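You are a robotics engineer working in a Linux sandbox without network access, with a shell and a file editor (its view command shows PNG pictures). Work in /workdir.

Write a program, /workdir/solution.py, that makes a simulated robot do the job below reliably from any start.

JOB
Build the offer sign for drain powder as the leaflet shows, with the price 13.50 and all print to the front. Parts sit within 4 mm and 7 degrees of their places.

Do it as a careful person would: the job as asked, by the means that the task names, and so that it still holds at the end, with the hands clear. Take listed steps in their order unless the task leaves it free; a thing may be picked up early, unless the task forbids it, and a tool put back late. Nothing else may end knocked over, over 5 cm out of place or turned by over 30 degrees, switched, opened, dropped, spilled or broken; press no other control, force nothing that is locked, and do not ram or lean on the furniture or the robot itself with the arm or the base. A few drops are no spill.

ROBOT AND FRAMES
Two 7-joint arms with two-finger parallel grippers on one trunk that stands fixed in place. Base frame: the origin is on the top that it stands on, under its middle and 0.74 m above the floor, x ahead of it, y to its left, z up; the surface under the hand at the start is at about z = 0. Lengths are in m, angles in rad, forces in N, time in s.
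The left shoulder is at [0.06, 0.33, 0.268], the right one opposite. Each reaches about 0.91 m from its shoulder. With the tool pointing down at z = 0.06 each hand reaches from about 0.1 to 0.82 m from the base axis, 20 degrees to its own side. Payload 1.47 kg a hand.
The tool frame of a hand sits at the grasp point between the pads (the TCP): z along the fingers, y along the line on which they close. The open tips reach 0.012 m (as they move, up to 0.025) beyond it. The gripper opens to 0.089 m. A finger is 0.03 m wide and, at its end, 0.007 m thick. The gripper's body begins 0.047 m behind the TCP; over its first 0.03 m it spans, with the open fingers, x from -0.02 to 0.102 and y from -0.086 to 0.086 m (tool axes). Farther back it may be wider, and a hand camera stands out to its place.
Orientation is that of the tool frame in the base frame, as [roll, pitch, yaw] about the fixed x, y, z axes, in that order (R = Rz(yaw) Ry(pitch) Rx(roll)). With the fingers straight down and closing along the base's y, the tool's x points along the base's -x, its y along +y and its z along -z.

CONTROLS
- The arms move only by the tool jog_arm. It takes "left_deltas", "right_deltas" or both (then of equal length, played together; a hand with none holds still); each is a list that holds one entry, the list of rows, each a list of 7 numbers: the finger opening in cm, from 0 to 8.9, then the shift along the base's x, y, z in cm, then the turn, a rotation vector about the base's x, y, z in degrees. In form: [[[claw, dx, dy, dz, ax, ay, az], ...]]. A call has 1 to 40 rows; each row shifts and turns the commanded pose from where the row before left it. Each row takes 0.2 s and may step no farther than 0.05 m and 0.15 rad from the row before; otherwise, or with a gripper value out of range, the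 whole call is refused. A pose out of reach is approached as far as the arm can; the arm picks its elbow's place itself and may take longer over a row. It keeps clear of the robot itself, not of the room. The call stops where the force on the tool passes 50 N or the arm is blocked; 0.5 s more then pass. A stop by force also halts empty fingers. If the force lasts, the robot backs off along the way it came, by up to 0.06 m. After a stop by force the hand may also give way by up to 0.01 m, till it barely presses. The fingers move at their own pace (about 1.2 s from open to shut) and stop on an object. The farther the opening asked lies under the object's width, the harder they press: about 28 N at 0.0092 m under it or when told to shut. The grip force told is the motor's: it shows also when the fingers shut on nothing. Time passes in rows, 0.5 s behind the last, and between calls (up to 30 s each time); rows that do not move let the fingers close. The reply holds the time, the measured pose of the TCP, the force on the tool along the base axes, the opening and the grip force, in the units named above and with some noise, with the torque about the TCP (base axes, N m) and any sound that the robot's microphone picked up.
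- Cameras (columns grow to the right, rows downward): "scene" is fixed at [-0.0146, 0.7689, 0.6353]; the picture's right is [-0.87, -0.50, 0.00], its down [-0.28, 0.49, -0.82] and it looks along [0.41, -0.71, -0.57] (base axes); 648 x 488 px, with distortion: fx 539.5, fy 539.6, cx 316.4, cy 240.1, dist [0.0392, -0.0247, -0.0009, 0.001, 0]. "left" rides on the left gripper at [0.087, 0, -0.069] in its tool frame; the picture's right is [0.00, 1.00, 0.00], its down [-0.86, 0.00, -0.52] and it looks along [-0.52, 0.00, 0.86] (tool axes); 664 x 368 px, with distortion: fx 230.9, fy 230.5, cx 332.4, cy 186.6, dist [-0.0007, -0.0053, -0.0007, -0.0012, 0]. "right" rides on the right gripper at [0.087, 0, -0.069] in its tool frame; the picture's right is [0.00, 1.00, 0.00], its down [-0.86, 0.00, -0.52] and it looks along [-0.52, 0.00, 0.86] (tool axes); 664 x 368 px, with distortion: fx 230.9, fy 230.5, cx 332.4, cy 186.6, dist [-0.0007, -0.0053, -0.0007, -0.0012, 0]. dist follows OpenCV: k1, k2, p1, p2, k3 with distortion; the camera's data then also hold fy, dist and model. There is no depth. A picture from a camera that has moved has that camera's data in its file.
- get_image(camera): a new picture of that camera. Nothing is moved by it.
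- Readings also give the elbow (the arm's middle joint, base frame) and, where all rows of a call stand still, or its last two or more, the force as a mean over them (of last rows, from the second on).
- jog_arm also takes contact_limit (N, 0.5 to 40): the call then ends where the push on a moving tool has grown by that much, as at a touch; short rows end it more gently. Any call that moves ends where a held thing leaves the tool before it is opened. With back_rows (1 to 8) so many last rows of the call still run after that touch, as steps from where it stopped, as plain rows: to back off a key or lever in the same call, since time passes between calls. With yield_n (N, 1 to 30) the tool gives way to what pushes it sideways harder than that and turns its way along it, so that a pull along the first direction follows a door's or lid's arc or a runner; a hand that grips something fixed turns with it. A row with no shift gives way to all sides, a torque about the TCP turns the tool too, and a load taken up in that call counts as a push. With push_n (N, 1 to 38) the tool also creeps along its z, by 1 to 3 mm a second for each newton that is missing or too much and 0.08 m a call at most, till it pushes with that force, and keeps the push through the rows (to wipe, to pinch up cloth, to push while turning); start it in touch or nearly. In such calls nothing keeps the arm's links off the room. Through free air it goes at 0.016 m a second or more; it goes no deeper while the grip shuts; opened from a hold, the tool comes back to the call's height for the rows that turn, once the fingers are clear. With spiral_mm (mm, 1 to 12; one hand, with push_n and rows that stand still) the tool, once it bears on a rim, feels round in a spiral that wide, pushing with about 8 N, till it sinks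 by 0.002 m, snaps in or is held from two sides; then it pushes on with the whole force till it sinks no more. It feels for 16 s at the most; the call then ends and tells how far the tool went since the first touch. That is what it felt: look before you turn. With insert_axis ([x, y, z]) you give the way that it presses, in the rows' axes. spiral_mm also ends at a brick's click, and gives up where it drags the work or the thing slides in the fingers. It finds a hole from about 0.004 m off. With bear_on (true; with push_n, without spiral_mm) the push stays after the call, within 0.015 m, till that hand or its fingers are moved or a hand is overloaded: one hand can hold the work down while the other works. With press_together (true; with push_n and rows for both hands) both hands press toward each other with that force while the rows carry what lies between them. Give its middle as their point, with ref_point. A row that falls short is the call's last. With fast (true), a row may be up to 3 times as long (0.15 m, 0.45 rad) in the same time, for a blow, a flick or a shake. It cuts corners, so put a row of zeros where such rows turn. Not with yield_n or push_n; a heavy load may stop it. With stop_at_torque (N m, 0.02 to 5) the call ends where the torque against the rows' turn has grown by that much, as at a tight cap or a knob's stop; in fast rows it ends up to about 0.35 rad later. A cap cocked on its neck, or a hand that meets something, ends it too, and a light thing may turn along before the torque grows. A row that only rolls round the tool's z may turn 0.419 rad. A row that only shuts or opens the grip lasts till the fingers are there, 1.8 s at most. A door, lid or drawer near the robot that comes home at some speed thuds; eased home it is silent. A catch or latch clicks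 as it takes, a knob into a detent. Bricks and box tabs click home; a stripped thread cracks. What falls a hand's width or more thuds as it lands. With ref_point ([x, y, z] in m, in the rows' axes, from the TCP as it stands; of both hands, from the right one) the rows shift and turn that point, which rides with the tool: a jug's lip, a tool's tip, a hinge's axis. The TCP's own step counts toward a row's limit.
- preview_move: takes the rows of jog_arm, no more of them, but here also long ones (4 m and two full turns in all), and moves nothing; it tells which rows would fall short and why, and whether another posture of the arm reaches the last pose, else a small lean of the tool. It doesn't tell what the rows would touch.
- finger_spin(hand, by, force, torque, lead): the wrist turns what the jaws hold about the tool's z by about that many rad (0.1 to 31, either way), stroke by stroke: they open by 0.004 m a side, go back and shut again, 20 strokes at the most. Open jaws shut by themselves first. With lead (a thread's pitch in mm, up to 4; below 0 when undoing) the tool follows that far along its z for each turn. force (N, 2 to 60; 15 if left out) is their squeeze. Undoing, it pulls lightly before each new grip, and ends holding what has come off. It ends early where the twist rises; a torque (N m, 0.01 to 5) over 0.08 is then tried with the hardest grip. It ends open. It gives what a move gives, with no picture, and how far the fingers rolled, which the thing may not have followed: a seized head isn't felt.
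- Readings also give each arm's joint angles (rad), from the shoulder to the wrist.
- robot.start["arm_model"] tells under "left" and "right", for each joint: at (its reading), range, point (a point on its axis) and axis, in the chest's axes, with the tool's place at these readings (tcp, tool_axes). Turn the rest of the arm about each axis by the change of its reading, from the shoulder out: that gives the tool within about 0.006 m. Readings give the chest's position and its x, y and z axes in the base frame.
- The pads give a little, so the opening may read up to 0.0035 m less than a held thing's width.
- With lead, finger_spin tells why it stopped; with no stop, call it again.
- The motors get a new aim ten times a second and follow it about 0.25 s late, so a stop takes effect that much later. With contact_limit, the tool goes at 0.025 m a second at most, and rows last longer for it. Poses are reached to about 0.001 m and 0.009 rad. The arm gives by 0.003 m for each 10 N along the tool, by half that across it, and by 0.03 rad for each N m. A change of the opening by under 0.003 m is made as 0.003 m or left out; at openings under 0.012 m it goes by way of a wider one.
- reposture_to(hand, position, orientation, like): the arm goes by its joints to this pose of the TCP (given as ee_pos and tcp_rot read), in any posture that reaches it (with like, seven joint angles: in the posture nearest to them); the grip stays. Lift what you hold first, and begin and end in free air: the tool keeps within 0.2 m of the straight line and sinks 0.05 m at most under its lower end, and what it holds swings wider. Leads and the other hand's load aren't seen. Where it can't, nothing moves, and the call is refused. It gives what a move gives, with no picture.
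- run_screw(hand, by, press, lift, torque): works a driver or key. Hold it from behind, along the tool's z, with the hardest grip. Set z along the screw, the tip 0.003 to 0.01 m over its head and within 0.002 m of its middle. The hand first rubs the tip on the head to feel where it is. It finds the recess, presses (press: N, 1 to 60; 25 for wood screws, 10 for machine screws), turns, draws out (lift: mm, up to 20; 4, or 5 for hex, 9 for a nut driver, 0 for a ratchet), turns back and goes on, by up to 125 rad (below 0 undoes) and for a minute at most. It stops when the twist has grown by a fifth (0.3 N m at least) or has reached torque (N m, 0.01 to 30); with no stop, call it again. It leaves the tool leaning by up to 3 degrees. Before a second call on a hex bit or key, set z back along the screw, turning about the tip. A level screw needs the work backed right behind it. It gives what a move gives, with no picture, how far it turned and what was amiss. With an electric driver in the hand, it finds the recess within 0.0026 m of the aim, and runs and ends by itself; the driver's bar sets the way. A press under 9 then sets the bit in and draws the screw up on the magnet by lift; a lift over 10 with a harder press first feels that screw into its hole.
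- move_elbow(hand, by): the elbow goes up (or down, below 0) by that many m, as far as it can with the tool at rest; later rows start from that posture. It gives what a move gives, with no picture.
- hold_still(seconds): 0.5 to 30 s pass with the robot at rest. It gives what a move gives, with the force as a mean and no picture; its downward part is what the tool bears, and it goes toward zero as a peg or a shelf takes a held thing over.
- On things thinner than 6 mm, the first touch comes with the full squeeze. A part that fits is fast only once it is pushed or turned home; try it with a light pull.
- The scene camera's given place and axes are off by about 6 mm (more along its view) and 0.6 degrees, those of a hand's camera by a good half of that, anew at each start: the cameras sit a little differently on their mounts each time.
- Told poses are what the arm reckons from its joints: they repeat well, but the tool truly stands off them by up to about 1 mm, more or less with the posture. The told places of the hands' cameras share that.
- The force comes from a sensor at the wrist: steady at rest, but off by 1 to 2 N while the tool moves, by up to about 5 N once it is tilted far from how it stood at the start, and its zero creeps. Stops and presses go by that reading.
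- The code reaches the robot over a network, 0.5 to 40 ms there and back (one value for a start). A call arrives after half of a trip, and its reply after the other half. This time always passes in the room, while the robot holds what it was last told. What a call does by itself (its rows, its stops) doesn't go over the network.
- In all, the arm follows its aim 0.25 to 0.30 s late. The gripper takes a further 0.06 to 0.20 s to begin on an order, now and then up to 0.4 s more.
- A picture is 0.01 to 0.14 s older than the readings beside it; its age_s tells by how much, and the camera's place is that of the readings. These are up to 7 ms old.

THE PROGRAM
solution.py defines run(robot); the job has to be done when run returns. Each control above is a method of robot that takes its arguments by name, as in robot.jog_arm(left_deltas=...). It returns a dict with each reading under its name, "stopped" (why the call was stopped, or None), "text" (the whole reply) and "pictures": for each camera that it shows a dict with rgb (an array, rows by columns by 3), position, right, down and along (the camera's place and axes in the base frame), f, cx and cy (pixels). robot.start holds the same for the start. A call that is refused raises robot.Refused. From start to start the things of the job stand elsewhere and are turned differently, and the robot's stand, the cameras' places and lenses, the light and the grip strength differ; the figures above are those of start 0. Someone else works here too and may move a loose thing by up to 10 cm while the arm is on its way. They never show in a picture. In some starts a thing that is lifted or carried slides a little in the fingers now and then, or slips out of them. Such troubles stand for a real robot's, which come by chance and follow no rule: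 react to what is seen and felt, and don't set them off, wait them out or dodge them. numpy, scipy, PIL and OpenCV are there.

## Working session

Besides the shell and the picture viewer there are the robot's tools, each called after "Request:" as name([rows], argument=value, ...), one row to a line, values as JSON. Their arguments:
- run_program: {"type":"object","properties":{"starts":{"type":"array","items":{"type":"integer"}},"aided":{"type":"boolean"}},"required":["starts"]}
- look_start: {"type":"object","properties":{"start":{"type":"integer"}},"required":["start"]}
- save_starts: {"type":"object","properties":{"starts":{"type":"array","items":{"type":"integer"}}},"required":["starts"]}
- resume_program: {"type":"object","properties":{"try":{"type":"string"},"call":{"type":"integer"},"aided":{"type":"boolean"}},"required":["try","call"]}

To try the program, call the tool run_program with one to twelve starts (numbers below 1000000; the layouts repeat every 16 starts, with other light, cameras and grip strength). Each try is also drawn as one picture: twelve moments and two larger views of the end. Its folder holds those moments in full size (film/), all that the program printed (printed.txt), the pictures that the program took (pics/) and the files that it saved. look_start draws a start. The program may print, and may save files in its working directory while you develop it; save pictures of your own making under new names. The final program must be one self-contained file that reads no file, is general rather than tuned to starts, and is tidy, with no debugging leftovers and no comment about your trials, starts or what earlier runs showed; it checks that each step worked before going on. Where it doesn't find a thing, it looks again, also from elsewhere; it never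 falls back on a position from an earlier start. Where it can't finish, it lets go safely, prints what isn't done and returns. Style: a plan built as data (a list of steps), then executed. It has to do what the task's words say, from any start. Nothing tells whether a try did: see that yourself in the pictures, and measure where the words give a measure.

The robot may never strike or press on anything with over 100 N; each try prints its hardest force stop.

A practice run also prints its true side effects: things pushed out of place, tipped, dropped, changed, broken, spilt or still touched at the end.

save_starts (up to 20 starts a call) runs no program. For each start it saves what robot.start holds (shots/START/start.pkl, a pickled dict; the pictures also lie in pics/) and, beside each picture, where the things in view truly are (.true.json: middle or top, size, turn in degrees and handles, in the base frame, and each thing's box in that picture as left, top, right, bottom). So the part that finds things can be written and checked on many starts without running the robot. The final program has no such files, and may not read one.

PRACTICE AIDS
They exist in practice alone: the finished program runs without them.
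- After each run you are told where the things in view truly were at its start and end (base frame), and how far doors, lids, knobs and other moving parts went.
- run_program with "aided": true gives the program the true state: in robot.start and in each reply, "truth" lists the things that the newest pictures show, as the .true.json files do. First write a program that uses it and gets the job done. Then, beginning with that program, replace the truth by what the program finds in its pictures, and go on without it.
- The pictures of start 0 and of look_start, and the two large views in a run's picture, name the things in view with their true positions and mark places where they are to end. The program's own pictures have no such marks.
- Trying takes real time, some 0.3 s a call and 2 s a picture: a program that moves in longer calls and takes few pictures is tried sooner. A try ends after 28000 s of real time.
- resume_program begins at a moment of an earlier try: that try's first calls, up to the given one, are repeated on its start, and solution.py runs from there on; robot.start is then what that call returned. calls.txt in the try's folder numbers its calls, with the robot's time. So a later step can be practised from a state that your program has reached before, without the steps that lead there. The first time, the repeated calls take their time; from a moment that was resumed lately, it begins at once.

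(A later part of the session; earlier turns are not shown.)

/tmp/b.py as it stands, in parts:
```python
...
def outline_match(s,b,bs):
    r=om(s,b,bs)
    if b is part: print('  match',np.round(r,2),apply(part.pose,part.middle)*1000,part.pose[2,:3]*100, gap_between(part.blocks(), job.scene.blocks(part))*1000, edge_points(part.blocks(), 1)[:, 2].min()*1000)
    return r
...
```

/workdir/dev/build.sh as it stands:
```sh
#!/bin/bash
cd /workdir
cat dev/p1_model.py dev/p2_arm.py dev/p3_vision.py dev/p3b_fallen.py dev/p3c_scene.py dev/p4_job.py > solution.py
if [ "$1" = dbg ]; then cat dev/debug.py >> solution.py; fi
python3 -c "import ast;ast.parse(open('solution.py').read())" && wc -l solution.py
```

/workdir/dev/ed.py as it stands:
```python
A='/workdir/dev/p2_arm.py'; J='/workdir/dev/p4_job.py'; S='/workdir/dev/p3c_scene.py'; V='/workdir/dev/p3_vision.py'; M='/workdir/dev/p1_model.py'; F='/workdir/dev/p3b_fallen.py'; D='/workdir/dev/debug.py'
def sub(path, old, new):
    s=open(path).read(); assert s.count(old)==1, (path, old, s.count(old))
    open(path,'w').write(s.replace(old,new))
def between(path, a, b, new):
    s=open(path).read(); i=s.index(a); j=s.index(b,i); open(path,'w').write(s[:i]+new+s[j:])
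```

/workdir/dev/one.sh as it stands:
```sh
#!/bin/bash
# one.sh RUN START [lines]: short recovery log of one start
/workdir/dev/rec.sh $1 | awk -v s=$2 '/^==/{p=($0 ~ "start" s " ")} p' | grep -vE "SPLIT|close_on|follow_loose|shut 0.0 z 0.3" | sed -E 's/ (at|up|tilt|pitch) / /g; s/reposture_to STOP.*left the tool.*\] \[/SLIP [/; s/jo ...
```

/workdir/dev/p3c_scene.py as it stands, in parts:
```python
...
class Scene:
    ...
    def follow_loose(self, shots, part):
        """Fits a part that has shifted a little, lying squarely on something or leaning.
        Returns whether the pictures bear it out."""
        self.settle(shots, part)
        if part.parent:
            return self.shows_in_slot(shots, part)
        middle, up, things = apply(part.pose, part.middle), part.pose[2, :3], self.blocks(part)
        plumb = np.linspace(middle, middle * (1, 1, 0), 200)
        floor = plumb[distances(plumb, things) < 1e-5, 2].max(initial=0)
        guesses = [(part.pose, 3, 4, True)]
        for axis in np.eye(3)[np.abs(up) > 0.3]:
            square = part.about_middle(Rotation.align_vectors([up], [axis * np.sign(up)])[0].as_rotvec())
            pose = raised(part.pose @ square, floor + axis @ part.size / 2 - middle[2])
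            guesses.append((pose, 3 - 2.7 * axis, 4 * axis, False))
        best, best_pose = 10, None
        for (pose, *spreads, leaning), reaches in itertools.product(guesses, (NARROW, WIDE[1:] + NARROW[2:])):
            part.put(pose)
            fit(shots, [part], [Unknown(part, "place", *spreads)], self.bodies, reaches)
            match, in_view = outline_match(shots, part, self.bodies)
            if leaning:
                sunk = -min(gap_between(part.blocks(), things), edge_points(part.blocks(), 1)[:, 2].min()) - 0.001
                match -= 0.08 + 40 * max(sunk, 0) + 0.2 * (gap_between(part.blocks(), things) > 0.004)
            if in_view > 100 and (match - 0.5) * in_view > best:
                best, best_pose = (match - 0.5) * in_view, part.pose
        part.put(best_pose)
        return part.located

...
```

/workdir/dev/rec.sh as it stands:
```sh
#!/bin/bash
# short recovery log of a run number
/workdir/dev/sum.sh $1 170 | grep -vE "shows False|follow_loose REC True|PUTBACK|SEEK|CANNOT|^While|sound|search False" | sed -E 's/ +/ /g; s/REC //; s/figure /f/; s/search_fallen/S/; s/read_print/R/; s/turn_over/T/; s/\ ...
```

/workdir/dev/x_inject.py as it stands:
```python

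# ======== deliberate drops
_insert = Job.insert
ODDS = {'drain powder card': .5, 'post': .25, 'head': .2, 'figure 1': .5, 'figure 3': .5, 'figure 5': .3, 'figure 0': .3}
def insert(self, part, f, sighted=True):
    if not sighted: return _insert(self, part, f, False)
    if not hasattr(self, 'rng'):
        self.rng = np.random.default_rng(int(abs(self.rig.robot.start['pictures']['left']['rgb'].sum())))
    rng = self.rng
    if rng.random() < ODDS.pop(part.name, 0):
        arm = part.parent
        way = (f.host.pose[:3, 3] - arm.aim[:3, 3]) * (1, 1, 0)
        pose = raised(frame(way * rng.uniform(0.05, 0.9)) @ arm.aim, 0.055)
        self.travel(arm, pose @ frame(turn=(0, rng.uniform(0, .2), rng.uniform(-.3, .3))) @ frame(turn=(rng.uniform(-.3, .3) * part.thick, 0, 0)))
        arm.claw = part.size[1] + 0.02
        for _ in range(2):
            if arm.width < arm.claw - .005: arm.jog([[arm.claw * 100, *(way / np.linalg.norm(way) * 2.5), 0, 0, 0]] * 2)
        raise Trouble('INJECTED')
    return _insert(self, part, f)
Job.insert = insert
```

```bash
cd /workdir; python3 - <<'E'
exec(open('dev/ed.py').read())
sub(S,"""            match, in_view = outline_match(shots, part, self.bodies)
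            if leaning:""","""            match, in_view = outline_match(shots, part, self.bodies)
            if match < 0.66 or in_view < 100:
                continue
            if leaning:""")
sub(S,"            if in_view > 100 and (match - 0.5) * in_view > best:","            if (match - 0.5) * in_view > best:")
E
grep -h "follow_loose REC True" runs/04[2-6]*/log.txt | awk '{print $NF}' | sort -n | uniq -c | head -30
export OMP_NUM_THREADS=1; dev/build.sh; (timeout 250 python3 dev/mock.py runs/046_start84 518 figure_5 2>&1 | tail -15)& (timeout 250 python3 dev/mock.py runs/046_start85 283 figure_1 2>&1 | tail -15); wait
```

```text
      1 0.52
      1 0.54
      1 0.62
      1 0.64
      2 0.65
      1 0.68
      1 0.70
      1 0.71
      1 0.72
      2 0.73
      2 0.74
      2 0.75
      2 0.76
      2 0.77
      2 0.78
      2 0.79
      1 0.80
      3 0.81
      3 0.83
      2 0.84
      1 0.85
      5 0.86
      4 0.87
      8 0.88
      7 0.89
      8 0.90
      7 0.91
     10 0.92
      7 0.93
      7 0.94
2067 solution.py
loose True True
   [20] read_print REC True 0.00 figure 1 at [385.2 -50.4  33.8] up [1.  0.  0.1] err [ 0.2 -0.4 -0.2] tilt 85/85
   [22] read_print REC True 0.00 figure 5 at [317.3 239.7   2.4] up [-0.  1. -0.] err [-0.7  0.7 -0.6] tilt 90/90
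   [29] turn_over REC right w66 pitch 30 left 1
   [32] free_slots REC [] of 0
   [38] DOWN REC [220.  120.   -5.5] [385. -50.  34.] t85 > [385. -50.  34.] t85
   [69] read_print REC True 0.00 figure 1 at [220.  120.    2.5] up [0. 1. 0.] err [-165.   170.   -31.5] tilt 90/85
   [87] turn_over REC right w34 pitch 45 left 0
   [90] free_slots REC [('head', -63, 1), ('head', -63, 1), ('head', -24, 1)] of 7
   [101] insert True [-0.  0. -0.] t 462.6
   [116] read_print REC True 0.00 figure 1 at [322.6 -87.9 173.3] up [-0.  0.  1.] err [-62.4 -37.9 139.3] tilt 0/85
 14 s
   [69] read_print REC True 0.00 figure 1 at [220.  120.    2.5] up [0. 1. 0.] err [-165.   170.   -31.5] tilt 90/85
   [87] turn_over REC right w34 pitch 45 left 0
   [90] free_slots REC [('head', -63, 1), ('head', -63, 1), ('head', -24, 1)] of 7
   [101] insert True [-0.  0. -0.] t 462.6
   [116] read_print REC True 0.00 figure 1 at [322.6 -87.9 173.3] up [-0.  0.  1.] err [-62.4 -37.9 139.3] tilt 0/85
   [43] rub REC [-91.9  77.1   0. ] [-91.9  77.1   0. ] [-0.1  0.   0.5]
   [45] shift REC figure 5 at [225.4 316.9   2.4] up [-0.  1. -0.] err [-92.6  77.9  -0.6] tilt 90/90
   [61] read_print REC True 0.00 figure 5 at [225.4 316.9   2.4] up [-0.  1. -0.] err [-92.6  77.9  -0.6] tilt 90/90
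   [78] turn_over REC right w34 pitch 45 left 0
   [81] free_slots REC [('head', 63, 1), ('head', 63, 1)] of 2
   [91] insert True [ 0.2  0.1 -0. ] t 806.0
   [115] read_print REC True 0.00 figure 5 at [321.9  38.5 173.7] up [0. 0. 1.] err [   3.9 -200.5  170.7] tilt 1/90
   [115] choose_hold figure 5 right shift 0 pitch 0 x -1
   [152] insert True [ 0.2  0.1 -0. ] t 806.0
 23 s
```

```bash
cd /workdir; grep -A1 -E "follow_loose REC True [0-9] shots 0\.(6[0-9]|70)" runs/04[2-6]*/log.txt | cut -c1-170; dev/build.sh dbg; cat dev/x_inject.py >> solution.py; python3 -c "import ast;ast.parse(open('solution.py').read())"; find runs -name '*.pkl' -path 'runs/04[2345]*' | wc -l; df -h /workdir | tail -1
```

```text
runs/043_start61/log.txt:   [443] follow_loose REC True 4 shots 0.65
runs/043_start61/log.txt-   [443] read_print REC False 0.00 figure 1 at [335.4 132.   34.2] up [-1.  0.  0.] err [-1.6  0.  -0.8] tilt 90/90
--
runs/043_start63/log.txt:   [993] follow_loose REC True 4 shots 0.65
runs/043_start63/log.txt-   [993] read_print REC False 0.00 figure 1 at [270.  222.5  34.3] up [-1.  -0.3  0. ] err [-2.  -2.5 -0.7] tilt 90/90
--
runs/043_start63/log.txt:   [1045] follow_loose REC True 4 shots 0.62
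runs/043_start63/log.txt-   [1045] read_print REC False 0.00 figure 1 at [270.8 224.3  17. ] up [-1. -0.  0.] err [ -4.2  -3.7 -18. ] tilt 90/90
--
runs/043_start69/log.txt:   [317] follow_loose REC True 4 shots 0.68
runs/043_start69/log.txt-   [317] read_print REC False 0.00 figure 1 at [ 361.6 -151.6   15. ] up [-0.  1.  0.] err [ 1.6  0.4 -2. ] tilt 90/90
--
runs/046_start89/log.txt:   [881] follow_loose REC True 4 shots 0.64
runs/046_start89/log.txt-   [881] read_print REC False 0.00 drain powder card at [390.1 -37.5   1.3] up [ 0. -1. -0.] err [-2.9 14.5 -8.7] tilt 90/71
--
runs/046_start91/log.txt:   [451] follow_loose REC True 4 shots 0.70
runs/046_start91/log.txt-   [451] read_print REC True 0.29 figure 5 at [460.1 120.6   2. ] up [ 0. -1. -0.] err [ 0.1 -0.4 -1. ] tilt 90/90
2204 solution.py
1209
/dev/vda        252G  5.6G   76G   7% /
```

```bash
cd /workdir; sed -i 's/if match < 0.66 or in_view < 100:/if match < 0.6 or in_view < 100:/' dev/p3c_scene.py; find runs -name '*.pkl' -path 'runs/04[2345]*' -delete; dev/build.sh dbg; cat dev/x_inject.py >> solution.py; python3 -c "import ast;ast.parse(open('solution.py').read())"; mkdir -p dev/old7; cp dev/p*_*.py dev/old7/
```

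```text
2204 solution.py
```

Request:
run_program(starts=[93,94,95,96,97,98,99,100], aided=true)

```text
start 93: the program ran to its end; ended at 3379 s after 2020 calls; force stops 0; side effects: none; picture: runs/047_start93/film.png
truly, at the start (base frame, m): sign head middle [0.109, -0.514, 0.02], turned -10.0 degrees; figure one tile middle [0.412, 0.077, 0.038], turned -75.0 degrees; figure three tile middle [0.398, 0.13, 0.038], turned -75.0 degrees; figure five tile middle [0.324, 0.137, 0.038], turned -75.0 degrees; figure zero tile middle [0.366, -0.019, 0.038], turned -75.0 degrees; offer card middle [0.446, -0.518, 0.067], turned -95.0 degrees; drain powder card middle [0.385, -0.422, 0.036], turned -95.0 degrees; figure seven tile middle [0.427, 0.025, 0.038], turned -75.0 degrees; figure two tile middle [0.352, 0.033, 0.038], turned -75.0 degrees; leaflet middle [0.59, -0.305, 0.133], turned -91.0 degrees; figure eight tile middle [0.338, 0.085, 0.038], turned -75.0 degrees; figure holder middle [0.379, 0.068, 0.009], turned -75.0 degrees; card holder middle [0.414, -0.485, 0.011], turned -95.0 degrees; floor cleaner card middle [0.373, -0.541, 0.036], turned -95.0 degrees; sign base middle [0.32, -0.2, 0.021], turned -90.0 degrees
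truly, at the end (base frame, m): sign post middle [0.332, -0.2, 0.074], turned -90.0 degrees; sign head middle [0.332, -0.2, 0.134], turned -90.0 degrees; figure one tile middle [0.322, -0.137, 0.173], turned -90.0 degrees; figure three tile middle [0.323, -0.176, 0.173], turned -90.0 degrees; figure five tile middle [0.323, -0.224, 0.173], turned -90.0 degrees; figure zero tile middle [0.323, -0.263, 0.173], turned -90.0 degrees; offer card middle [0.339, -0.2, 0.2], turned -90.0 degrees; drain powder card middle [0.28, -0.229, 0.048], turned -90.0 degrees

start 94: the program ran to its end; ended at 3412 s after 2049 calls; force stops 0; side effects: none; picture: runs/047_start94/film.png
truly, at the start (base frame, m): sign post middle [0.165, 0.188, 0.066], turned -90.0 degrees; sign head middle [0.494, -0.15, 0.02], turned 91.0 degrees; figure one tile middle [0.306, 0.389, 0.038], turned -77.0 degrees; figure three tile middle [0.293, 0.441, 0.038], turned -77.0 degrees; figure five tile middle [0.219, 0.452, 0.038], turned -77.0 degrees; figure zero tile middle [0.256, 0.294, 0.038], turned -77.0 degrees; offer card middle [0.416, -0.247, 0.067], turned -79.0 degrees; drain powder card middle [0.33, -0.172, 0.036], turned -79.0 degrees; leaflet middle [0.656, 0.108, 0.133], turned -95.0 degrees; figure seven tile middle [0.318, 0.336, 0.038], turned -77.0 degrees; sign base middle [0.32, 0.05, 0.021], turned -90.0 degrees; figure eight tile middle [0.231, 0.399, 0.038], turned -77.0 degrees; figure holder middle [0.272, 0.381, 0.009], turned -77.0 degrees; figure two tile middle [0.244, 0.347, 0.038], turned -77.0 degrees; card holder middle [0.376, -0.224, 0.011], turned -79.0 degrees; post holder middle [0.165, 0.188, 0.015], turned -90.0 degrees
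truly, at the end (base frame, m): sign post middle [0.332, 0.05, 0.074], turned -90.0 degrees; sign head middle [0.332, 0.05, 0.134], turned -90.0 degrees; figure one tile middle [0.322, 0.114, 0.173], turned -90.0 degrees; figure three tile middle [0.322, 0.074, 0.173], turned -90.0 degrees; figure five tile middle [0.322, -0.001, 0.17], turned -90.0 degrees; figure zero tile middle [0.256, 0.294, 0.038], turned -77.0 degrees; offer card middle [0.415, -0.247, 0.067], turned -79.0 degrees; drain powder card middle [0.28, 0.05, 0.04], turned 90.0 degrees
Stopped: the figure 5 has fallen and no hand gets it upright. Not done: fit the figure 5, fit the fi

start 95: the program ran to its end; ended at 2309 s after 1313 calls; force stops 0; side effects: none; picture: runs/047_start95/film.png
truly, at the start (base frame, m): sign post middle [0.298, 0.084, 0.066], turned -111.0 degrees; sign head middle [0.177, -0.307, 0.02], turned -66.0 degrees; figure one tile middle [0.469, 0.156, 0.038], turned -84.0 degrees; figure three tile middle [0.463, 0.21, 0.038], turned -84.0 degrees; figure five tile middle [0.391, 0.229, 0.038], turned -84.0 degrees; figure zero tile middle [0.408, 0.068, 0.038], turned -84.0 degrees; offer card middle [0.479, -0.396, 0.067], turned -85.0 degrees; drain powder card middle [0.402, -0.312, 0.036], turned -85.0 degrees; leaflet middle [0.627, -0.208, 0.133], turned -87.0 degrees; figure eight tile middle [0.397, 0.176, 0.038], turned -84.0 degrees; figure two tile middle [0.402, 0.122, 0.038], turned -84.0 degrees; sign base middle [0.32, -0.1, 0.021], turned -90.0 degrees; card holder middle [0.442, -0.369, 0.011], turned -85.0 degrees; figure seven tile middle [0.475, 0.103, 0.038], turned -84.0 degrees; post holder middle [0.298, 0.084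, 0.015], turned -111.0 degrees; figure holder middle [0.434, 0.152, 0.009], turned -84.0 degrees
truly, at the end (base frame, m): sign post middle [0.332, -0.1, 0.074], turned -90.0 degrees; sign head middle [0.332, -0.1, 0.134], turned -90.0 degrees; figure one tile middle [0.323, -0.037, 0.173], turned -90.0 degrees; figure three tile middle [0.323, -0.076, 0.173], turned -90.0 degrees; figure five tile middle [0.323, -0.124, 0.173], turned -90.0 degrees; figure zero tile middle [0.322, -0.163, 0.173], turned -90.0 degrees; offer card middle [0.339, -0.1, 0.2], turned -90.0 degrees; drain powder card middle [0.279, -0.1, 0.04], turned -90.0 degrees

start 96: the program ran to its end; ended at 3482 s after 1987 calls; force stops 0; side effects: none; picture: runs/047_start96/film.png
truly, at the start (base frame, m): sign post middle [0.37, 0.211, 0.066], turned -57.0 degrees; sign head middle [0.133, -0.136, 0.02], turned -63.0 degrees; figure one tile middle [0.403, 0.403, 0.038], turned -68.0 degrees; figure three tile middle [0.382, 0.453, 0.038], turned -68.0 degrees; figure five tile middle [0.307, 0.451, 0.038], turned -68.0 degrees; figure zero tile middle [0.369, 0.301, 0.038], turned -68.0 degrees; offer card middle [0.465, -0.199, 0.067], turned -80.0 degrees; drain powder card middle [0.381, -0.123, 0.036], turned -80.0 degrees; leaflet middle [0.627, 0.025, 0.133], turned -86.0 degrees; sign base middle [0.32, 0.05, 0.021], turned -90.0 degrees; figure eight tile middle [0.328, 0.401, 0.038], turned -68.0 degrees; post holder middle [0.37, 0.211, 0.015], turned -57.0 degrees; figure seven tile middle [0.424, 0.353, 0.038], turned -68.0 degrees; figure two tile middle [0.349, 0.351, 0.038], turned -68.0 degrees; figure holder middle [0.371, 0.389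, 0.009], turned -68.0 degrees; card holder middle [0.425, -0.176, 0.011], turned -80.0 degrees
truly, at the end (base frame, m): sign post middle [0.332, 0.05, 0.074], turned -90.0 degrees; sign head middle [0.332, 0.05, 0.134], turned -90.0 degrees; figure one tile middle [0.323, 0.114, 0.172], turned -90.0 degrees; figure three tile middle [0.323, 0.074, 0.173], turned -90.0 degrees; figure five tile middle [0.242, 0.593, 0.017], turned -88.0 degrees; figure zero tile middle [0.369, 0.301, 0.038], turned -68.0 degrees; offer card middle [0.465, -0.199, 0.067], turned -80.0 degrees; drain powder card middle [0.279, 0.05, 0.04], turned -90.0 degrees
Stopped: the figure 5 has fallen and is not to be found. Not done: fit the figure 5, fit the figure

start 97: the program ran to its end; ended at 1423 s after 845 calls; force stops 0; side effects: none; picture: runs/047_start97/film.png
truly, at the start (base frame, m): sign post middle [0.176, 0.213, 0.066], turned -99.0 degrees; sign head middle [0.131, -0.147, 0.02], turned 108.0 degrees; figure one tile middle [0.362, 0.418, 0.038], turned -120.0 degrees; figure three tile middle [0.388, 0.465, 0.038], turned -120.0 degrees; figure five tile middle [0.341, 0.523, 0.038], turned -120.0 degrees; figure zero tile middle [0.261, 0.382, 0.038], turned -120.0 degrees; offer card middle [0.417, -0.239, 0.067], turned -107.0 degrees; drain powder card middle [0.375, -0.133, 0.036], turned -107.0 degrees; leaflet middle [0.656, 0.105, 0.133], turned -96.0 degrees; figure eight tile middle [0.314, 0.476, 0.038], turned -120.0 degrees; figure seven tile middle [0.335, 0.371, 0.038], turned -120.0 degrees; figure two tile middle [0.288, 0.429, 0.038], turned -120.0 degrees; figure holder middle [0.331, 0.435, 0.009], turned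 -120.0 degrees; sign base middle [0.32, 0.1, 0.021], turned -90.0 degrees; card holder middle [0.392, -0.2, 0.011], turned -107.0 degrees; floor cleaner card middle [0.341, -0.248, 0.036], turned -107.0 degrees
truly, at the end (base frame, m): sign post middle [0.332, 0.1, 0.074], turned 90.0 degrees; sign head middle [0.332, 0.1, 0.134], turned -91.0 degrees; figure one tile middle [0.324, 0.163, 0.173], turned -91.0 degrees; figure three tile middle [0.323, 0.124, 0.173], turned -91.0 degrees; figure five tile middle [0.323, 0.076, 0.173], turned -91.0 degrees; figure zero tile middle [0.322, 0.037, 0.173], turned -91.0 degrees; offer card middle [0.339, 0.1, 0.2], turned -91.0 degrees; drain powder card middle [0.28, 0.1, 0.04], turned -90.0 degrees

start 98: the program ran to its end; ended at 2263 s after 1419 calls; force stops 0; side effects: none; picture: runs/047_start98/film.png
truly, at the start (base frame, m): sign post middle [0.094, -0.077, 0.066], turned -120.0 degrees; sign head middle [0.092, -0.155, 0.02], turned 2.0 degrees; figure one tile middle [0.427, 0.136, 0.038], turned -86.0 degrees; figure three tile middle [0.423, 0.19, 0.038], turned -86.0 degrees; figure five tile middle [0.352, 0.212, 0.038], turned -86.0 degrees; figure zero tile middle [0.363, 0.051, 0.038], turned -86.0 degrees; offer card middle [0.338, -0.411, 0.067], turned -92.0 degrees; drain powder card middle [0.271, -0.319, 0.036], turned -92.0 degrees; figure seven tile middle [0.431, 0.083, 0.038], turned -86.0 degrees; figure eight tile middle [0.355, 0.159, 0.038], turned -86.0 degrees; figure two tile middle [0.359, 0.105, 0.038], turned -86.0 degrees; figure holder middle [0.392, 0.134, 0.009], turned -86.0 degrees; leaflet middle [0.603, -0.107, 0.133], turned -100.0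 degrees; card holder middle [0.304, -0.38, 0.011], turned -92.0 degrees; sign base middle [0.27, -0.1, 0.021], turned -90.0 degrees; floor cleaner card middle [0.268, -0.439, 0.036], turned -92.0 degrees
truly, at the end (base frame, m): sign post middle [0.281, -0.1, 0.074], turned -90.0 degrees; sign head middle [0.28, -0.1, 0.134], turned -89.0 degrees; figure one tile middle [0.268, -0.037, 0.173], turned -89.0 degrees; figure three tile middle [0.268, -0.076, 0.173], turned -89.0 degrees; figure five tile middle [0.269, -0.124, 0.173], turned -89.0 degrees; figure zero tile middle [0.269, -0.163, 0.173], turned -89.0 degrees; offer card middle [0.376, -0.097, 0.009], turned -89.0 degrees; drain powder card middle [0.231, -0.1, 0.04], turned -90.0 degrees
Stopped: no picture shows these in their places: offer card. Not done: check the sign.

start 99: the program ran to its end; ended at 791 s after 489 calls; force stops 0; side effects: none; picture: runs/047_start99/film.png
truly, at the start (base frame, m): sign post middle [0.19, 0.001, 0.066], turned -103.0 degrees; sign head middle [0.083, -0.14, 0.02], turned 59.0 degrees; figure one tile middle [0.471, 0.224, 0.038], turned -83.0 degrees; figure three tile middle [0.464, 0.278, 0.038], turned -83.0 degrees; figure five tile middle [0.391, 0.296, 0.038], turned -83.0 degrees; figure zero tile middle [0.412, 0.135, 0.038], turned -83.0 degrees; offer card middle [0.404, -0.41, 0.067], turned -76.0 degrees; drain powder card middle [0.315, -0.34, 0.036], turned -76.0 degrees; figure two tile middle [0.405, 0.188, 0.038], turned -83.0 degrees; figure seven tile middle [0.478, 0.171, 0.038], turned -83.0 degrees; figure eight tile middle [0.398, 0.242, 0.038], turned -83.0 degrees; figure holder middle [0.436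, 0.22, 0.009], turned -83.0 degrees; leaflet middle [0.633, -0.156, 0.133], turned -97.0 degrees; sign base middle [0.32, -0.1, 0.021], turned -90.0 degrees; card holder middle [0.363, -0.39, 0.011], turned -76.0 degrees; floor cleaner card middle [0.344, -0.456, 0.036], turned -76.0 degrees
truly, at the end (base frame, m): sign post middle [0.332, -0.1, 0.074], turned -90.0 degrees; sign head middle [0.332, -0.1, 0.134], turned -90.0 degrees; figure one tile middle [0.324, -0.037, 0.173], turned -90.0 degrees; figure three tile middle [0.323, -0.076, 0.173], turned -90.0 degrees; figure five tile middle [0.323, -0.124, 0.173], turned -90.0 degrees; figure zero tile middle [0.322, -0.163, 0.173], turned -90.0 degrees; offer card middle [0.34, -0.1, 0.2], turned -90.0 degrees; drain powder card middle [0.281, -0.1, 0.04], turned -90.0 degrees

start 100: the program ran to its end; ended at 588 s after 375 calls; force stops 0; side effects: none; picture: runs/047_start100/film.png
truly, at the start (base frame, m): sign post middle [0.198, 0.133, 0.066], turned -128.0 degrees; sign head middle [0.135, -0.16, 0.02], turned 100.0 degrees; figure one tile middle [0.438, 0.345, 0.038], turned -94.0 degrees; figure three tile middle [0.441, 0.399, 0.038], turned -94.0 degrees; figure five tile middle [0.374, 0.431, 0.038], turned -94.0 degrees; figure zero tile middle [0.362, 0.269, 0.038], turned -94.0 degrees; offer card middle [0.431, -0.22, 0.067], turned -104.0 degrees; drain powder card middle [0.385, -0.116, 0.036], turned -104.0 degrees; figure two tile middle [0.366, 0.323, 0.038], turned -94.0 degrees; figure eight tile middle [0.37, 0.377, 0.038], turned -94.0 degrees; leaflet middle [0.634, 0.123, 0.133], turned -93.0 degrees; figure seven tile middle [0.434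, 0.291, 0.038], turned -94.0 degrees; figure holder middle [0.403, 0.348, 0.009], turned -94.0 degrees; sign base middle [0.32, 0.1, 0.021], turned -90.0 degrees; card holder middle [0.404, -0.182, 0.011], turned -104.0 degrees; floor cleaner card middle [0.356, -0.232, 0.036], turned -104.0 degrees
truly, at the end (base frame, m): sign post middle [0.332, 0.1, 0.074], turned -90.0 degrees; sign head middle [0.332, 0.1, 0.134], turned -90.0 degrees; figure one tile middle [0.323, 0.163, 0.173], turned -90.0 degrees; figure three tile middle [0.323, 0.124, 0.173], turned -90.0 degrees; figure five tile middle [0.323, 0.076, 0.173], turned -90.0 degrees; figure zero tile middle [0.322, 0.037, 0.173], turned -90.0 degrees; offer card middle [0.339, 0.1, 0.2], turned -90.0 degrees; drain powder card middle [0.28, 0.1, 0.04], turned -90.0 degrees
```

```bash
cd /workdir; dev/one.sh 047 93 200 | head -120
```

```text
== 047_start93 10 done; stops 133 graze 11
 [90] shut 0.0027 z 0.0550
 [141] S drain powder card [402 -334 12] [0 0.9 -0.4] err [0.6 -0.2 -0.8] 115/116
 [161] R True 0.77 drain powder card [402 -334 12] [0 -0.9 -0.4] err [0.7 -0.3 -0.8] 115/116
 [162] shut 0.0 z 0.2129
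 [174] shove [30 0 0] to [339 -334 26] [0 0 -1]
 [176] shift NOT FOUND
 [189] S drain powder card [412 -333 1.4] [0 1 0] err [0.1 -0.8 -0.6] 91/90
 [210] R True 0.79 drain powder card [412 -333 1.3] [0 -1 0] err [0.2 -0.7 -0.7] 90/90
 [211] shut 0.0 z 0.2019
 [222] shove [30 0 0] to [342 -333 26] [0 0 -1]
 [224] shift NOT FOUND
 [237] S drain powder card [416 -333 1.1] [0 1 -0.1] err [-0.1 -0.6 -0.9] 93/90
 [257] R True 0.74 drain powder card [416 -333 1.3] [0 -1 0] err [-0.1 -0.8 -0.7] 90/90
 [258] shut 0.0 z 0.2023
 [271] rub [23 19 0] [22 18 0] [0.3 0 2.6]
 [273] shift drain powder card [439 -315 1.3] [0 -1 0] err [0.4 0 -0.7] 90/90
 [282] INEXACT right [534 -324 202] [543 -325 217] [0.5 4 -0.2] t: 512
 [295] R True 0.82 drain powder card [438 -315 1.5] [0 -1 0] err [0.9 -0.4 -0.5] 90/90
 [313] T left w52 45 left 1
 [314] shut 0.0519 z 0.0268
 [316] free_slots [('base', 26, 0), ('base', -26, 0)] of 2
 [409] SLIPJ [306 -198 93] w 0.0399 t 685
 [432] S drain powder card [322 -199 43] [0 1 0] err [0.4 -0.1 -0.5] 90/90
 [452] R False 0.00 drain powder card [322 -199 43] [0 1 0] err [0.2 -0.3 -0.7] 90/90
 [460] T right w52 45 left 1
 [461] shut 0.0519 z 0.0611
 [463] free_slots [('base', -26, 0)] of 1
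 [487] shows_in_slot True 4 shots
 [487] R True 0.61 drain powder card [280 -200 64] [-1 0 0] err [3.1 0 0.1] 90/90
 [488] shut 0.0273 z 0.2647
 [495] T right w3 45 left 0
 [496] shut 0.0033 z 0.0686
 [498] free_slots [('card', -60, 1), ('base', 0, 1), ('card', -60, 1)] of 4
 [544] shows_in_slot True 4 shots
 [544] R False 0.00 drain powder card [384 -421 35] [0 0 1] err [-0.2 29 -13] 0/13
 [556] shut 0.0033 z 0.0549
 [587] shut 0.012 z 0.1003
 [619] shut 0.0339 z 0.0333
 [639] shut 0.0285 z 0.2072
 [650] shut 0.0048 z 0.0502
 [692] shut 0.0048 z 0.0500
 [724] shut 0.0048 z 0.0505
 [728] SLIPJ [398 128 251] w 0.0 t 1174
 [766] shut 0.0048 z 0.0505
 [797] shut 0.0048 z 0.0514
 [828] shut 0.0051 z 0.0542
 [881] S f0 [453 -126 3.9] [0.1 1 -0.1] err [0.2 -0.4 0.9] 93/90
 [902] R True 0.33 f0 [453 -126 2.5] [0 -1 0] err [0.4 -0.3 -0.5] 90/90
 [903] shut 0.0441 z 0.3798
 [920] T left w34 0 left 1
 [921] shut 0.0339 z 0.0250
 [923] free_slots [] of 0
 [929] DOWN [540 120 2.7] [541 120 3] t90 > [540 120 3] t90
 [949] R True 0.34 f0 [540 121 2.4] [0 -1 0] err [0.2 1.2 -0.6] 90/90
 [958] T left w34 45 left 0
 [959] shut 0.0339 z 0.0285
 [961] free_slots [('figu', -54, 1), ('figu', -54, 1), ('figu', 0, 1)] of 7
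 [1005] shows_in_slot True 4 shots
 [1005] R True 0.31 f0 [398 130 37] [0 0 1] err [0.8 0.6 -0.4] 0/0
 [1027] shut 0.0048 z 0.0506
 [1033] SLIP [414 73 361] w 0.0 t 1679
 [1048] INEXACT right [-151 -645 398] [-153 -643 398] [0.2 0.1 0.4] t: 1711
 [1087] S f0 [379 81 21] [-0.1 1 0] err [0.1 1.6 0.4] 90/90
 [1107] R True 0.32 f0 [379 81 19] [0 -1 0] err [0 1.3 -1.1] 90/90
 [1126] T right w34 0 left 1
 [1127] shut 0.0339 z 0.0427
 [1129] free_slots [] of 0
 [1137] DOWN [220 80 2] [220 80 3] t90 > [220 80 3] t90
 [1167] R True 0.32 f0 [220 80 2.3] [0 -1 0] err [0.1 0.6 -0.7] 90/90
 [1185] T right w34 45 left 0
 [1186] shut 0.0339 z 0.0282
 [1188] free_slots [('figu', -54, 1), ('figu', -81, 1), ('figu', 81, 1)] of 4
 [1192] SLIPJ [374 123 108] w 0.0219 t 1988
 [1224] S NOT FOUND
 [1244] S NOT FOUND
 [1264] S NOT FOUND
 [1293] S f0 [399 127 38] [-0.1 0 1] err [1 -1.1 0.1] 4/0
 [1321] R True 0.32 f0 [398 130 50] [0 0 -1] err [0.5 1.1 12] 180/0
 [1322] shut 0.0288 z 0.2547
 [1329] T left w5 45 left 1
 [1330] shut 0.0051 z 0.0552
 [1332] free_slots [] of 0
 [1338] DOWN [541 119 18] [541 134 17] t90 > [541 134 17] t90
 [1358] R True 0.30 f0 [541 120 17] [1 0 0] err [0 -13 0] 90/90
 [1366] T left w5 60 left 0
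 [1367] shut 0.0048 z 0.0398
 [1369] free_slots [('figu', -54, 1), ('figu', 0, 1), ('figu', 0, 1)] of 4
 [1401] shows_in_slot True 4 shots
 [1401] R False 0.00 f0 [397 141 37] [0 0 1] err [7.2 -25 2.2] 0/90
 [1402] shut 0.0291 z 0.3796
 [1423] shut 0.0048 z 0.0510
 [1508] S f0 [293 -343 3.4] [-0.1 1 0] err [0.2 -0.1 0.4] 88/90
 [1529] R False 0.00 f0 [293 -343 2.7] [0 1 0] err [0.3 0 -0.3] 90/90
 [1538] T right w34 0 left 1
 [1539] shut 0.0339 z 0.0247
 [1541] free_slots [] of 0
 [1547] DOWN [261 -439 2.8] [262 -439 3] t90 > [262 -439 3] t90
 [1568] R False 0.00 f0 [261 -438 2.3] [0 1 0] err [-0.3 0.1 -0.7] 90/90
 [1579] T right w34 45 left 0
 [1580] shut 0.0339 z 0.0282
 [1582] free_slots [('figu', -54, 1), ('figu', 81, 1), ('figu', 0, 1)] of 4
 [1723] S f0 [400 137 21] [-0.1 1 0] err [-0.2 1.2 0.3] 92/90
 [1743] R False 0.00 f0 [400 137 20] [0 1 0] err [-0.2 1.3 -0.9] 90/90
 [1752] T left w34 45 left 0
 [1753] shut 0.0339 z 0.0435
 [1755] free_slots [('figu', -54, 1), ('figu', -54, 1), ('figu', 0, 1)] of 7
 [1801] shows_in_slot True 4 shots
 [1801] R True 0.22 f0 [397 141 37] [0 0 -1] err [0.3 1.1 -0.7] 180/180
 [1802] shut 0.0291 z 0.2545
 [1809] T left w5 45 left 1
 [1810] shut 0.0051 z 0.0536
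 [1812] free_slots [] of 0
 [1818] DOWN [540 118 17] [540 117 17] t90 > [540 117 17] t90
 [1838] R True 0.26 f0 [540 118 16] [1 0 0] err [0.3 1.6 -0.1] 90/90
 [1846] T left w5 60 left 0
 [1847] shut 0.0051 z 0.0391
 [1849] free_slots [('figu', -54, 1), ('figu', 0, 1), ('figu', 0, 1)] of 4
 [1896] shows_in_slot True 4 shots
 [1896] R True 0.31 f0 [397 141 37] [0 0 1] err [0.6 0.1 -0.7] 0/0
```

```bash
cd /workdir; sed -n '/^   \[487\] read_print/,/Done: fit the drain/p' runs/047_start93/log.txt | cut -c1-170 | awk '!/STOP/ || NR%3==0' | head -70; tail -22 runs/047_start93/log.txt | cut -c1-170
```

```text
   [487] read_print REC True 0.61 drain powder card at [ 280.1 -200.    64.1] up [-1. -0. -0.] err [ 3.1 -0.   0.1] tilt 90/90
   [488] shut 0.0273 z 0.2647
   [495] turn_over REC right w3 pitch 45 left 0
   [496] shut 0.0033 z 0.0686
   [496] close_on True w 0.0033
   [498] free_slots REC [('card', -60, 1), ('base', 0, 1), ('card', -60, 1)] of 4
   [504] jog_arm STOP stopped in row 21 (right hand): the force on the tool changed by as much as [0.7 1.1 1. ] [ 387.3 -415.    73.4] w 0.0033 t 858.9
   [512] jog_arm STOP stopped in row 4 (right hand): the force on the tool changed by as much as  [0.5 1.  1.1] [ 389.8 -417.9   73.1] w 0.0033 t 867.4
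   [520] jog_arm STOP stopped in row 4 (right hand): the force on the tool changed by as much as  [0.4 0.9 1.3] [ 385.3 -416.8   65.2] w 0.0033 t 877.8
   [520] insert True [-0.3  0.1  4.1] t 877.8
   [528] may_graze_leaflet GRAZE
   [534] may_graze_leaflet GRAZE
   [544] shows_in_slot REC True 4 shots
   [544] follow_loose REC True 4 shots 0.41
   [544] read_print REC False 0.00 drain powder card at [ 384.8 -421.7   35.6] up [-0.  0.  1.] err [ -0.2  29.3 -13.4] tilt 0/13
   [544] seek SEEK found drain powder card in card holder
   [544] choose_hold drain powder card right shift 0 pitch 15 x 1
   [550] follow True card holder by [ 0.4 -0.5  0.5] 0.94 card holder err [ 0.3 -0.2  0. ] yaw -0.5 tilt 0 |
   [553] follow True card holder by [-0.4 -0.4  0. ] 0.92 card holder err [-0.1 -0.6  0. ] yaw -0.5 tilt 0 |
   [556] shut 0.0033 z 0.0549
   [556] close_on True w 0.0033
   [557] held drain powder card err [  2.1  28.5 -13. ] yaw -1.0 tilt 11 w 0.0033
   [559] held drain powder card err [  2.4  28.1 -13.6] yaw -0.7 tilt 11 w 0.0033
   [559] has_slid False drain powder card
   [565] held drain powder card err [ -0.1  28.3 -12.7] yaw -0.0 tilt 11 w 0.0033
   [565] follow True base by [-0.2  0.1  0.6] 0.91 base err [ 0.2 -0.8  0.7] yaw -0.0 tilt 0 |
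   [568] held drain powder card err [  0.1  27.9 -13.1] yaw -0.0 tilt 11 w 0.0033
   [568] follow True base by [-0.2 -0.2 -0.4] 0.90 base err [-0.1 -1.   0.3] yaw -0.1 tilt 0 |
   [572] jog_arm STOP stopped in row 4 (right hand): the force on the tool changed by as much as  [0.7 0.9 0.4] [ 280.4 -198.6   54.9] w 0.0033 t 945.7
   [572] insert True [-0.1  0.4 -4.2] t 945.7
   [575] follow True base by [ 0.3 -0.1  0.2] 0.95 base err [ 0.2 -1.1  0.5] yaw -0.1 tilt 0 |
   [575] shows True drain powder card 0.62 drain powder card err [ 0.2 28.  -7.5] yaw -0.1 tilt 9
Done: fit the drain powder card.
   [1961] held offer card err [-0.1  0.2  5.3] yaw -0.1 tilt 0 w 0.0027
   [1961] follow True base by [-0.2  0.3  0.1] 0.73 base err [0.2 0.3 0.5] yaw -0.2 tilt 0 |  | head err [ 0.5 -0.5  1. ] yaw 0.2 tilt 0 |
   [1964] jog_arm STOP stopped in row 19 (right hand): the force on the tool changed by as much as [-0.7  0.9  1.1] [ 342.6 -201.5  234.6] w 0.0027 t 3356.3
   [1965] jog_arm STOP stopped in row 7 (right hand): the force on the tool changed by as much as  [-0.7  0.9  1.9] [ 343.4 -201.1  234.7] w 0.0027 t 3358.1
   [1965] insert True [-0.2  1.2  4.5] t 3358.1
   [1968] follow True base by [-0.1  0.1 -0.2] 0.85 base err [0.1 0.3 0.3] yaw -0.1 tilt 0 |  | head err [ 0.2 -0.2  0.5] yaw 0.2 tilt 0 |
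   [1968] shows True offer card 0.30 offer card err [ 2.9 -0.6  1. ] yaw 0.2 tilt 3
Done: fit the offer card.
   [1973] follow True base by [ 0.2 -0.5 -0.4] 0.88 base err [ 0.3 -0.2 -0.1] yaw 0.1 tilt 0 | post err [ 0.4 -0.4 -0.1] yaw 0.3 tilt 0 | head err [ 0.2 -0.5 -0. ] yaw 0.
   [1973] shows True figure 3 1.00 figure 3 err [-0.5 -0.8  0. ] yaw 0.5 tilt 0
   [1973] shows_front True figure 3 [25.1 47.9 50.1 83.  46.4 36.  59.9]
   [1973] shows True head 0.97 head err [ 0.2 -0.5 -0. ] yaw 0.5 tilt 0
   [1973] shows True drain powder card 0.36 drain powder card err [ 0.3 28.7 -8.1] yaw 0.1 tilt 9
   [1973] shows True offer card 0.50 offer card err [ 2.6 -0.8  0.5] yaw 0.5 tilt 3
   [1973] shows True figure 5 1.00 figure 5 err [-0.1 -0.8 -0.2] yaw 0.5 tilt 0
   [1973] shows_front True figure 5 [30.7 24.1 19.6 59.4 80.7 19.  57.5]
   [1973] shows True post 0.94 post err [ 0.4 -0.4 -0.1] yaw 0.3 tilt 0
   [1973] shows True figure 1 0.88 figure 1 err [ 0.1 -1.1  0.2] yaw 0.5 tilt 0
   [1973] shows_front True figure 1 [ 6.4 82.9 36.8 29.6 27.3 33.1 21.9]
   [1973] shows True figure 0 1.00 figure 0 err [ 0.2 -0.5 -0.4] yaw 0.5 tilt 0
   [1973] shows_front True figure 0 [84.5 12.8 32.1 29.8 29.6 26.9 56.3]
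Done: check the sign.
```

View /workdir/runs/047_start93/film.png

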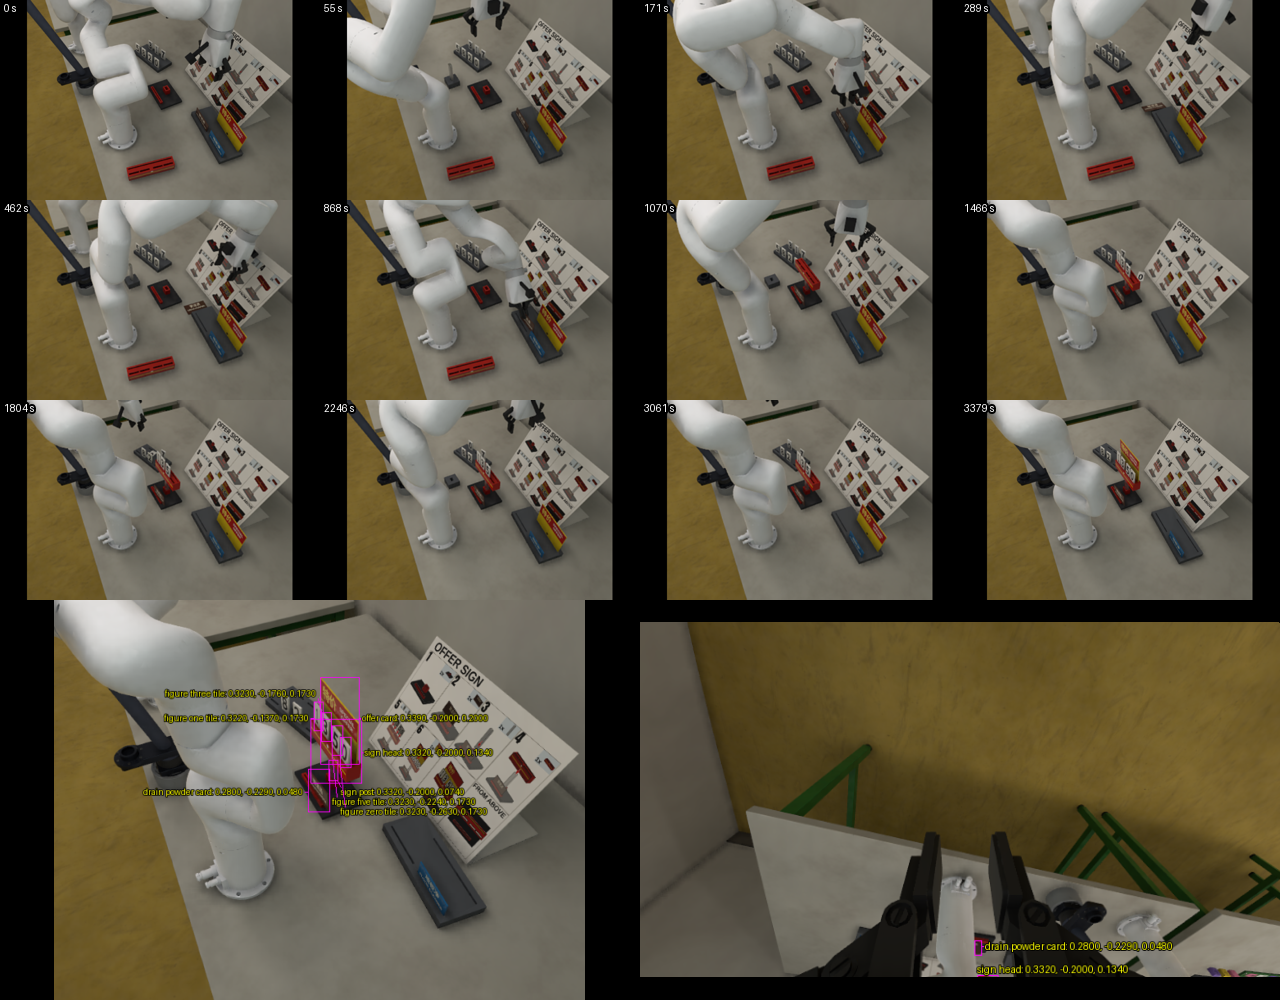

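```bash
cd /workdir; sed -n '/^   \[463\] free_slots/,/^   \[487\] read_print/p' runs/047_start93/log.txt | cut -c1-170 | head -20;  dev/one.sh 047 94 200 | grep -v "shut 0.0[0-9]* z 0.[23]" | head -110
```

```text
   [463] free_slots REC [('base', -26, 0)] of 1
   [471] jog_arm STOP stopped in row 17 (right hand): the force on the tool changed by as much as [1.1 2.2 0.8] [ 297.9 -200.1   68.5] w 0.0519 t 800.3
   [472] jog_arm STOP stopped in row 4 (right hand): the force on the tool changed by as much as  [1.  2.1 0.9] [ 298.1 -200.3   68.4] w 0.0519 t 801.7
   [472] insert True [0.1 0.  0.1] t 801.7
   [487] shows_in_slot REC True 4 shots
   [487] follow_loose REC True 4 shots 0.53
   [487] read_print REC True 0.61 drain powder card at [ 280.1 -200.    64.1] up [-1. -0. -0.] err [ 3.1 -0.   0.1] tilt 90/90
== 047_start94 6 done; stops 171 graze 0
 [86] shut 0.0029 z 0.0518
 [159] S drain powder card [316 -50 12] [0.2 1 0.1] err [-1.3 -0.3 0] 86/87
 [178] R True 0.80 drain powder card [316 -50 12] [-0.2 -1 0.1] err [-1.1 -0.4 0.2] 86/87
 [186] T right w52 34 left 1
 [187] shut 0.052 z 0.0304
 [189] free_slots [('base', 26, 0), ('base', -26, 0)] of 2
 [313] shows_in_slot True 4 shots
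 [313] R True 0.37 drain powder card [280 49 64] [1 0 0] err [3.3 2.7 0.3] 90/90
 [330] T right w3 45 left 0
 [331] shut 0.0029 z 0.0691
 [333] free_slots [('base', 0, 1), ('card', -60, 1), ('base', 0, 1)] of 4
 [498] shows_in_slot True 4 shots
 [498] R False 0.00 drain powder card [280 49 40] [0 0 1] err [0.1 -0.1 0.3] 0/180
 [519] shut 0.012 z 0.1041
 [560] shut 0.0339 z 0.0297
 [591] shut 0.0048 z 0.0496
 [624] shut 0.0048 z 0.0502
 [642] shut 0.0048 z 0.0502
 [676] shut 0.0048 z 0.0560
 [728] S f5 [200 353 12] [0.1 1 0.2] err [1.1 0.7 0.9] 77/101
 [750] R False 0.00 f5 [199 353 11] [0.2 1 0.2] err [0 0.4 -0.4] 79/101
 [772] rub [-30 -52 0] [-9.8 -18 0] [1.1 -0.6 -0.6]
 [774] shift f5 [189 335 11] [0.2 1 0.2] err [-1.8 -14 8.6] 79/90
 [799] R False 0.00 f5 [190 350 2.2] [0 1 0] err [-0.1 0.3 -0.8] 90/90
 [811] shove [20 -118 0] to [189 353 31] [-0.5 -0.1 -0.9]
 [813] shift NOT FOUND
 [823] S f5 [195 313 2.4] [0.2 1 -0.1] err [-1.2 -0.4 -0.6] 93/90
 [839] R False 0.00 f5 [196 313 2.1] [0 1 0] err [-0.2 -0.3 -0.9] 90/90
 [860] rub [-5.2 -29 0] [-5.4 -29 0] [1 1.2 3.5]
 [863] shift f5 [191 284 2.1] [0 1 0] err [0.4 0.7 -0.9] 90/90
 [889] R False 0.00 f5 [191 284 2.2] [0 1 0] err [0.3 0 -0.8] 90/90
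 [908] T right w34 0 left 1
 [909] shut 0.0339 z 0.0261
 [911] free_slots [] of 0
 [917] DOWN [259 199 2.3] [260 199 3] t90 > [260 199 3] t90
 [947] R False 0.00 f5 [260 199 2.4] [0 1 0] err [0.1 0 -0.6] 90/90
 [956] T left w34 60 left 0
 [957] shut 0.0339 z 0.0257
 [959] free_slots [('head', 63, 1), ('figu', -54, 1), ('figu', 0, 1)] of 5
 [995] shows_in_slot True 4 shots
 [995] R False 0.00 f5 [321 -9.7 175] [0 0 1] err [-1.8 3.3 2.6] 2/180
 [1002] T right w5 2 left 0
 [1003] shut 0.0048 z 0.1981
 [1005] SLIPJ [321 -8.7 251] w 0.0 t 1704
 [1020] shows_in_slot True 4 shots
 [1020] R False 0.00 f5 [321 -9.7 175] [0 0 1] err [-0.8 -24 5.6] 2/68
 [1036] T left w5 2 left 0
 [1037] shut 0.0048 z 0.1981
 [1039] free_slots [('head', 63, 1), ('head', 24, 1), ('head', 24, 1)] of 7
 [1077] shows_in_slot True 4 shots
 [1077] R False 0.00 f5 [321 -9.7 175] [0 0 1] err [1.2 19 4.6] 2/90
 [1084] T right w5 2 left 0
 [1085] shut 0.0048 z 0.1973
 [1087] free_slots [('head', 63, 1), ('head', 24, 1), ('head', 24, 1)] of 3
 [1112] shows_in_slot True 4 shots
 [1112] R False 0.00 f5 [321 -9.7 175] [0 0 1] err [-0.8 -24 5.6] 2/63
 [1119] T right w5 2 left 0
 [1120] shut 0.0048 z 0.1976
 [1122] free_slots [('head', 63, 1), ('head', 24, 1), ('head', 24, 1)] of 3
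 [1151] shows_in_slot True 4 shots
 [1151] R False 0.00 f5 [321 -9.6 175] [0 0 1] err [-0.7 15 5.6] 2/113
 [1158] T right w5 2 left 0
 [1159] shut 0.0051 z 0.1976
 [1161] free_slots [('head', 63, 1), ('head', 24, 1), ('head', 24, 1)] of 3
 [1186] shows_in_slot True 4 shots
 [1186] R False 0.00 f5 [321 -9.7 175] [0 0 1] err [-0.7 -8.7 5.6] 2/115
 [1193] T right w5 2 left 0
 [1194] shut 0.0048 z 0.1973
 [1196] free_slots [('head', 63, 1), ('head', 24, 1), ('head', 24, 1)] of 3
 [1221] shows_in_slot True 4 shots
 [1221] R False 0.00 f5 [321 -9.6 175] [0 0 1] err [-0.8 14 5.6] 2/113
 [1228] T right w5 2 left 0
 [1229] shut 0.0051 z 0.1979
 [1231] free_slots [('head', 63, 1), ('head', 24, 1), ('head', 24, 1)] of 3
 [1256] shows_in_slot True 4 shots
 [1256] R False 0.00 f5 [321 -9.6 175] [0 0 1] err [-0.8 -8.6 5.6] 2/115
 [1263] T right w5 2 left 0
 [1264] shut 0.0051 z 0.1975
 [1266] free_slots [('head', 63, 1), ('head', 24, 1), ('head', 24, 1)] of 3
 [1293] shows_in_slot True 4 shots
 [1293] R False 0.00 f5 [321 -9.6 175] [0 0 1] err [-1.8 14 5.6] 2/115
 [1300] T right w5 2 left 0
 [1301] shut 0.0048 z 0.1972
 [1303] free_slots [('head', 63, 1), ('head', 24, 1), ('head', 24, 1)] of 3
 [1328] shows_in_slot True 4 shots
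 [1328] R False 0.00 f5 [321 -9.6 175] [0 0 1] err [-0.5 -8.6 5.6] 2/115
 [1335] T right w5 2 left 0
 [1336] shut 0.0051 z 0.1981
 [1338] free_slots [('head', 63, 1), ('head', 24, 1), ('head', 24, 1)] of 3
 [1363] shows_in_slot True 4 shots
 [1363] R False 0.00 f5 [321 -9.5 175] [0 0 1] err [-0.6 14 5.6] 2/115
 [1370] T right w5 2 left 0
 [1371] shut 0.0048 z 0.1977
 [1373] free_slots [('head', 63, 1), ('head', 24, 1), ('head', 24, 1)] of 3
 [1398] shows_in_slot True 4 shots
 [1398] R False 0.00 f5 [321 -9.5 175] [0 0 1] err [-0.6 -8.5 5.6] 2/115
 [1405] T right w5 2 left 0
 [1406] shut 0.0048 z 0.1975
 [1408] SLIPJ [321 -9.3 232] w 0.0 t 2413
 [1423] shows_in_slot True 4 shots
 [1423] R False 0.00 f5 [321 -9.5 175] [0 0 1] err [-0.6 -8.5 5.6] 2/111
 [1439] T left w5 2 left 0
 [1440] shut 0.0048 z 0.1972
 [1442] free_slots [('head', 63, 1), ('head', 24, 1), ('head', 24, 1)] of 7
 [1479] shows_in_slot True 4 shots
 [1479] R False 0.00 f5 [321 -9.5 175] [0 0 1] err [-0.6 14 5.6] 2/115
 [1486] T right w5 2 left 0
 [1487] shut 0.0051 z 0.1977
 [1489] free_slots [('head', 63, 1), ('head', 24, 1), ('head', 24, 1)] of 3
```

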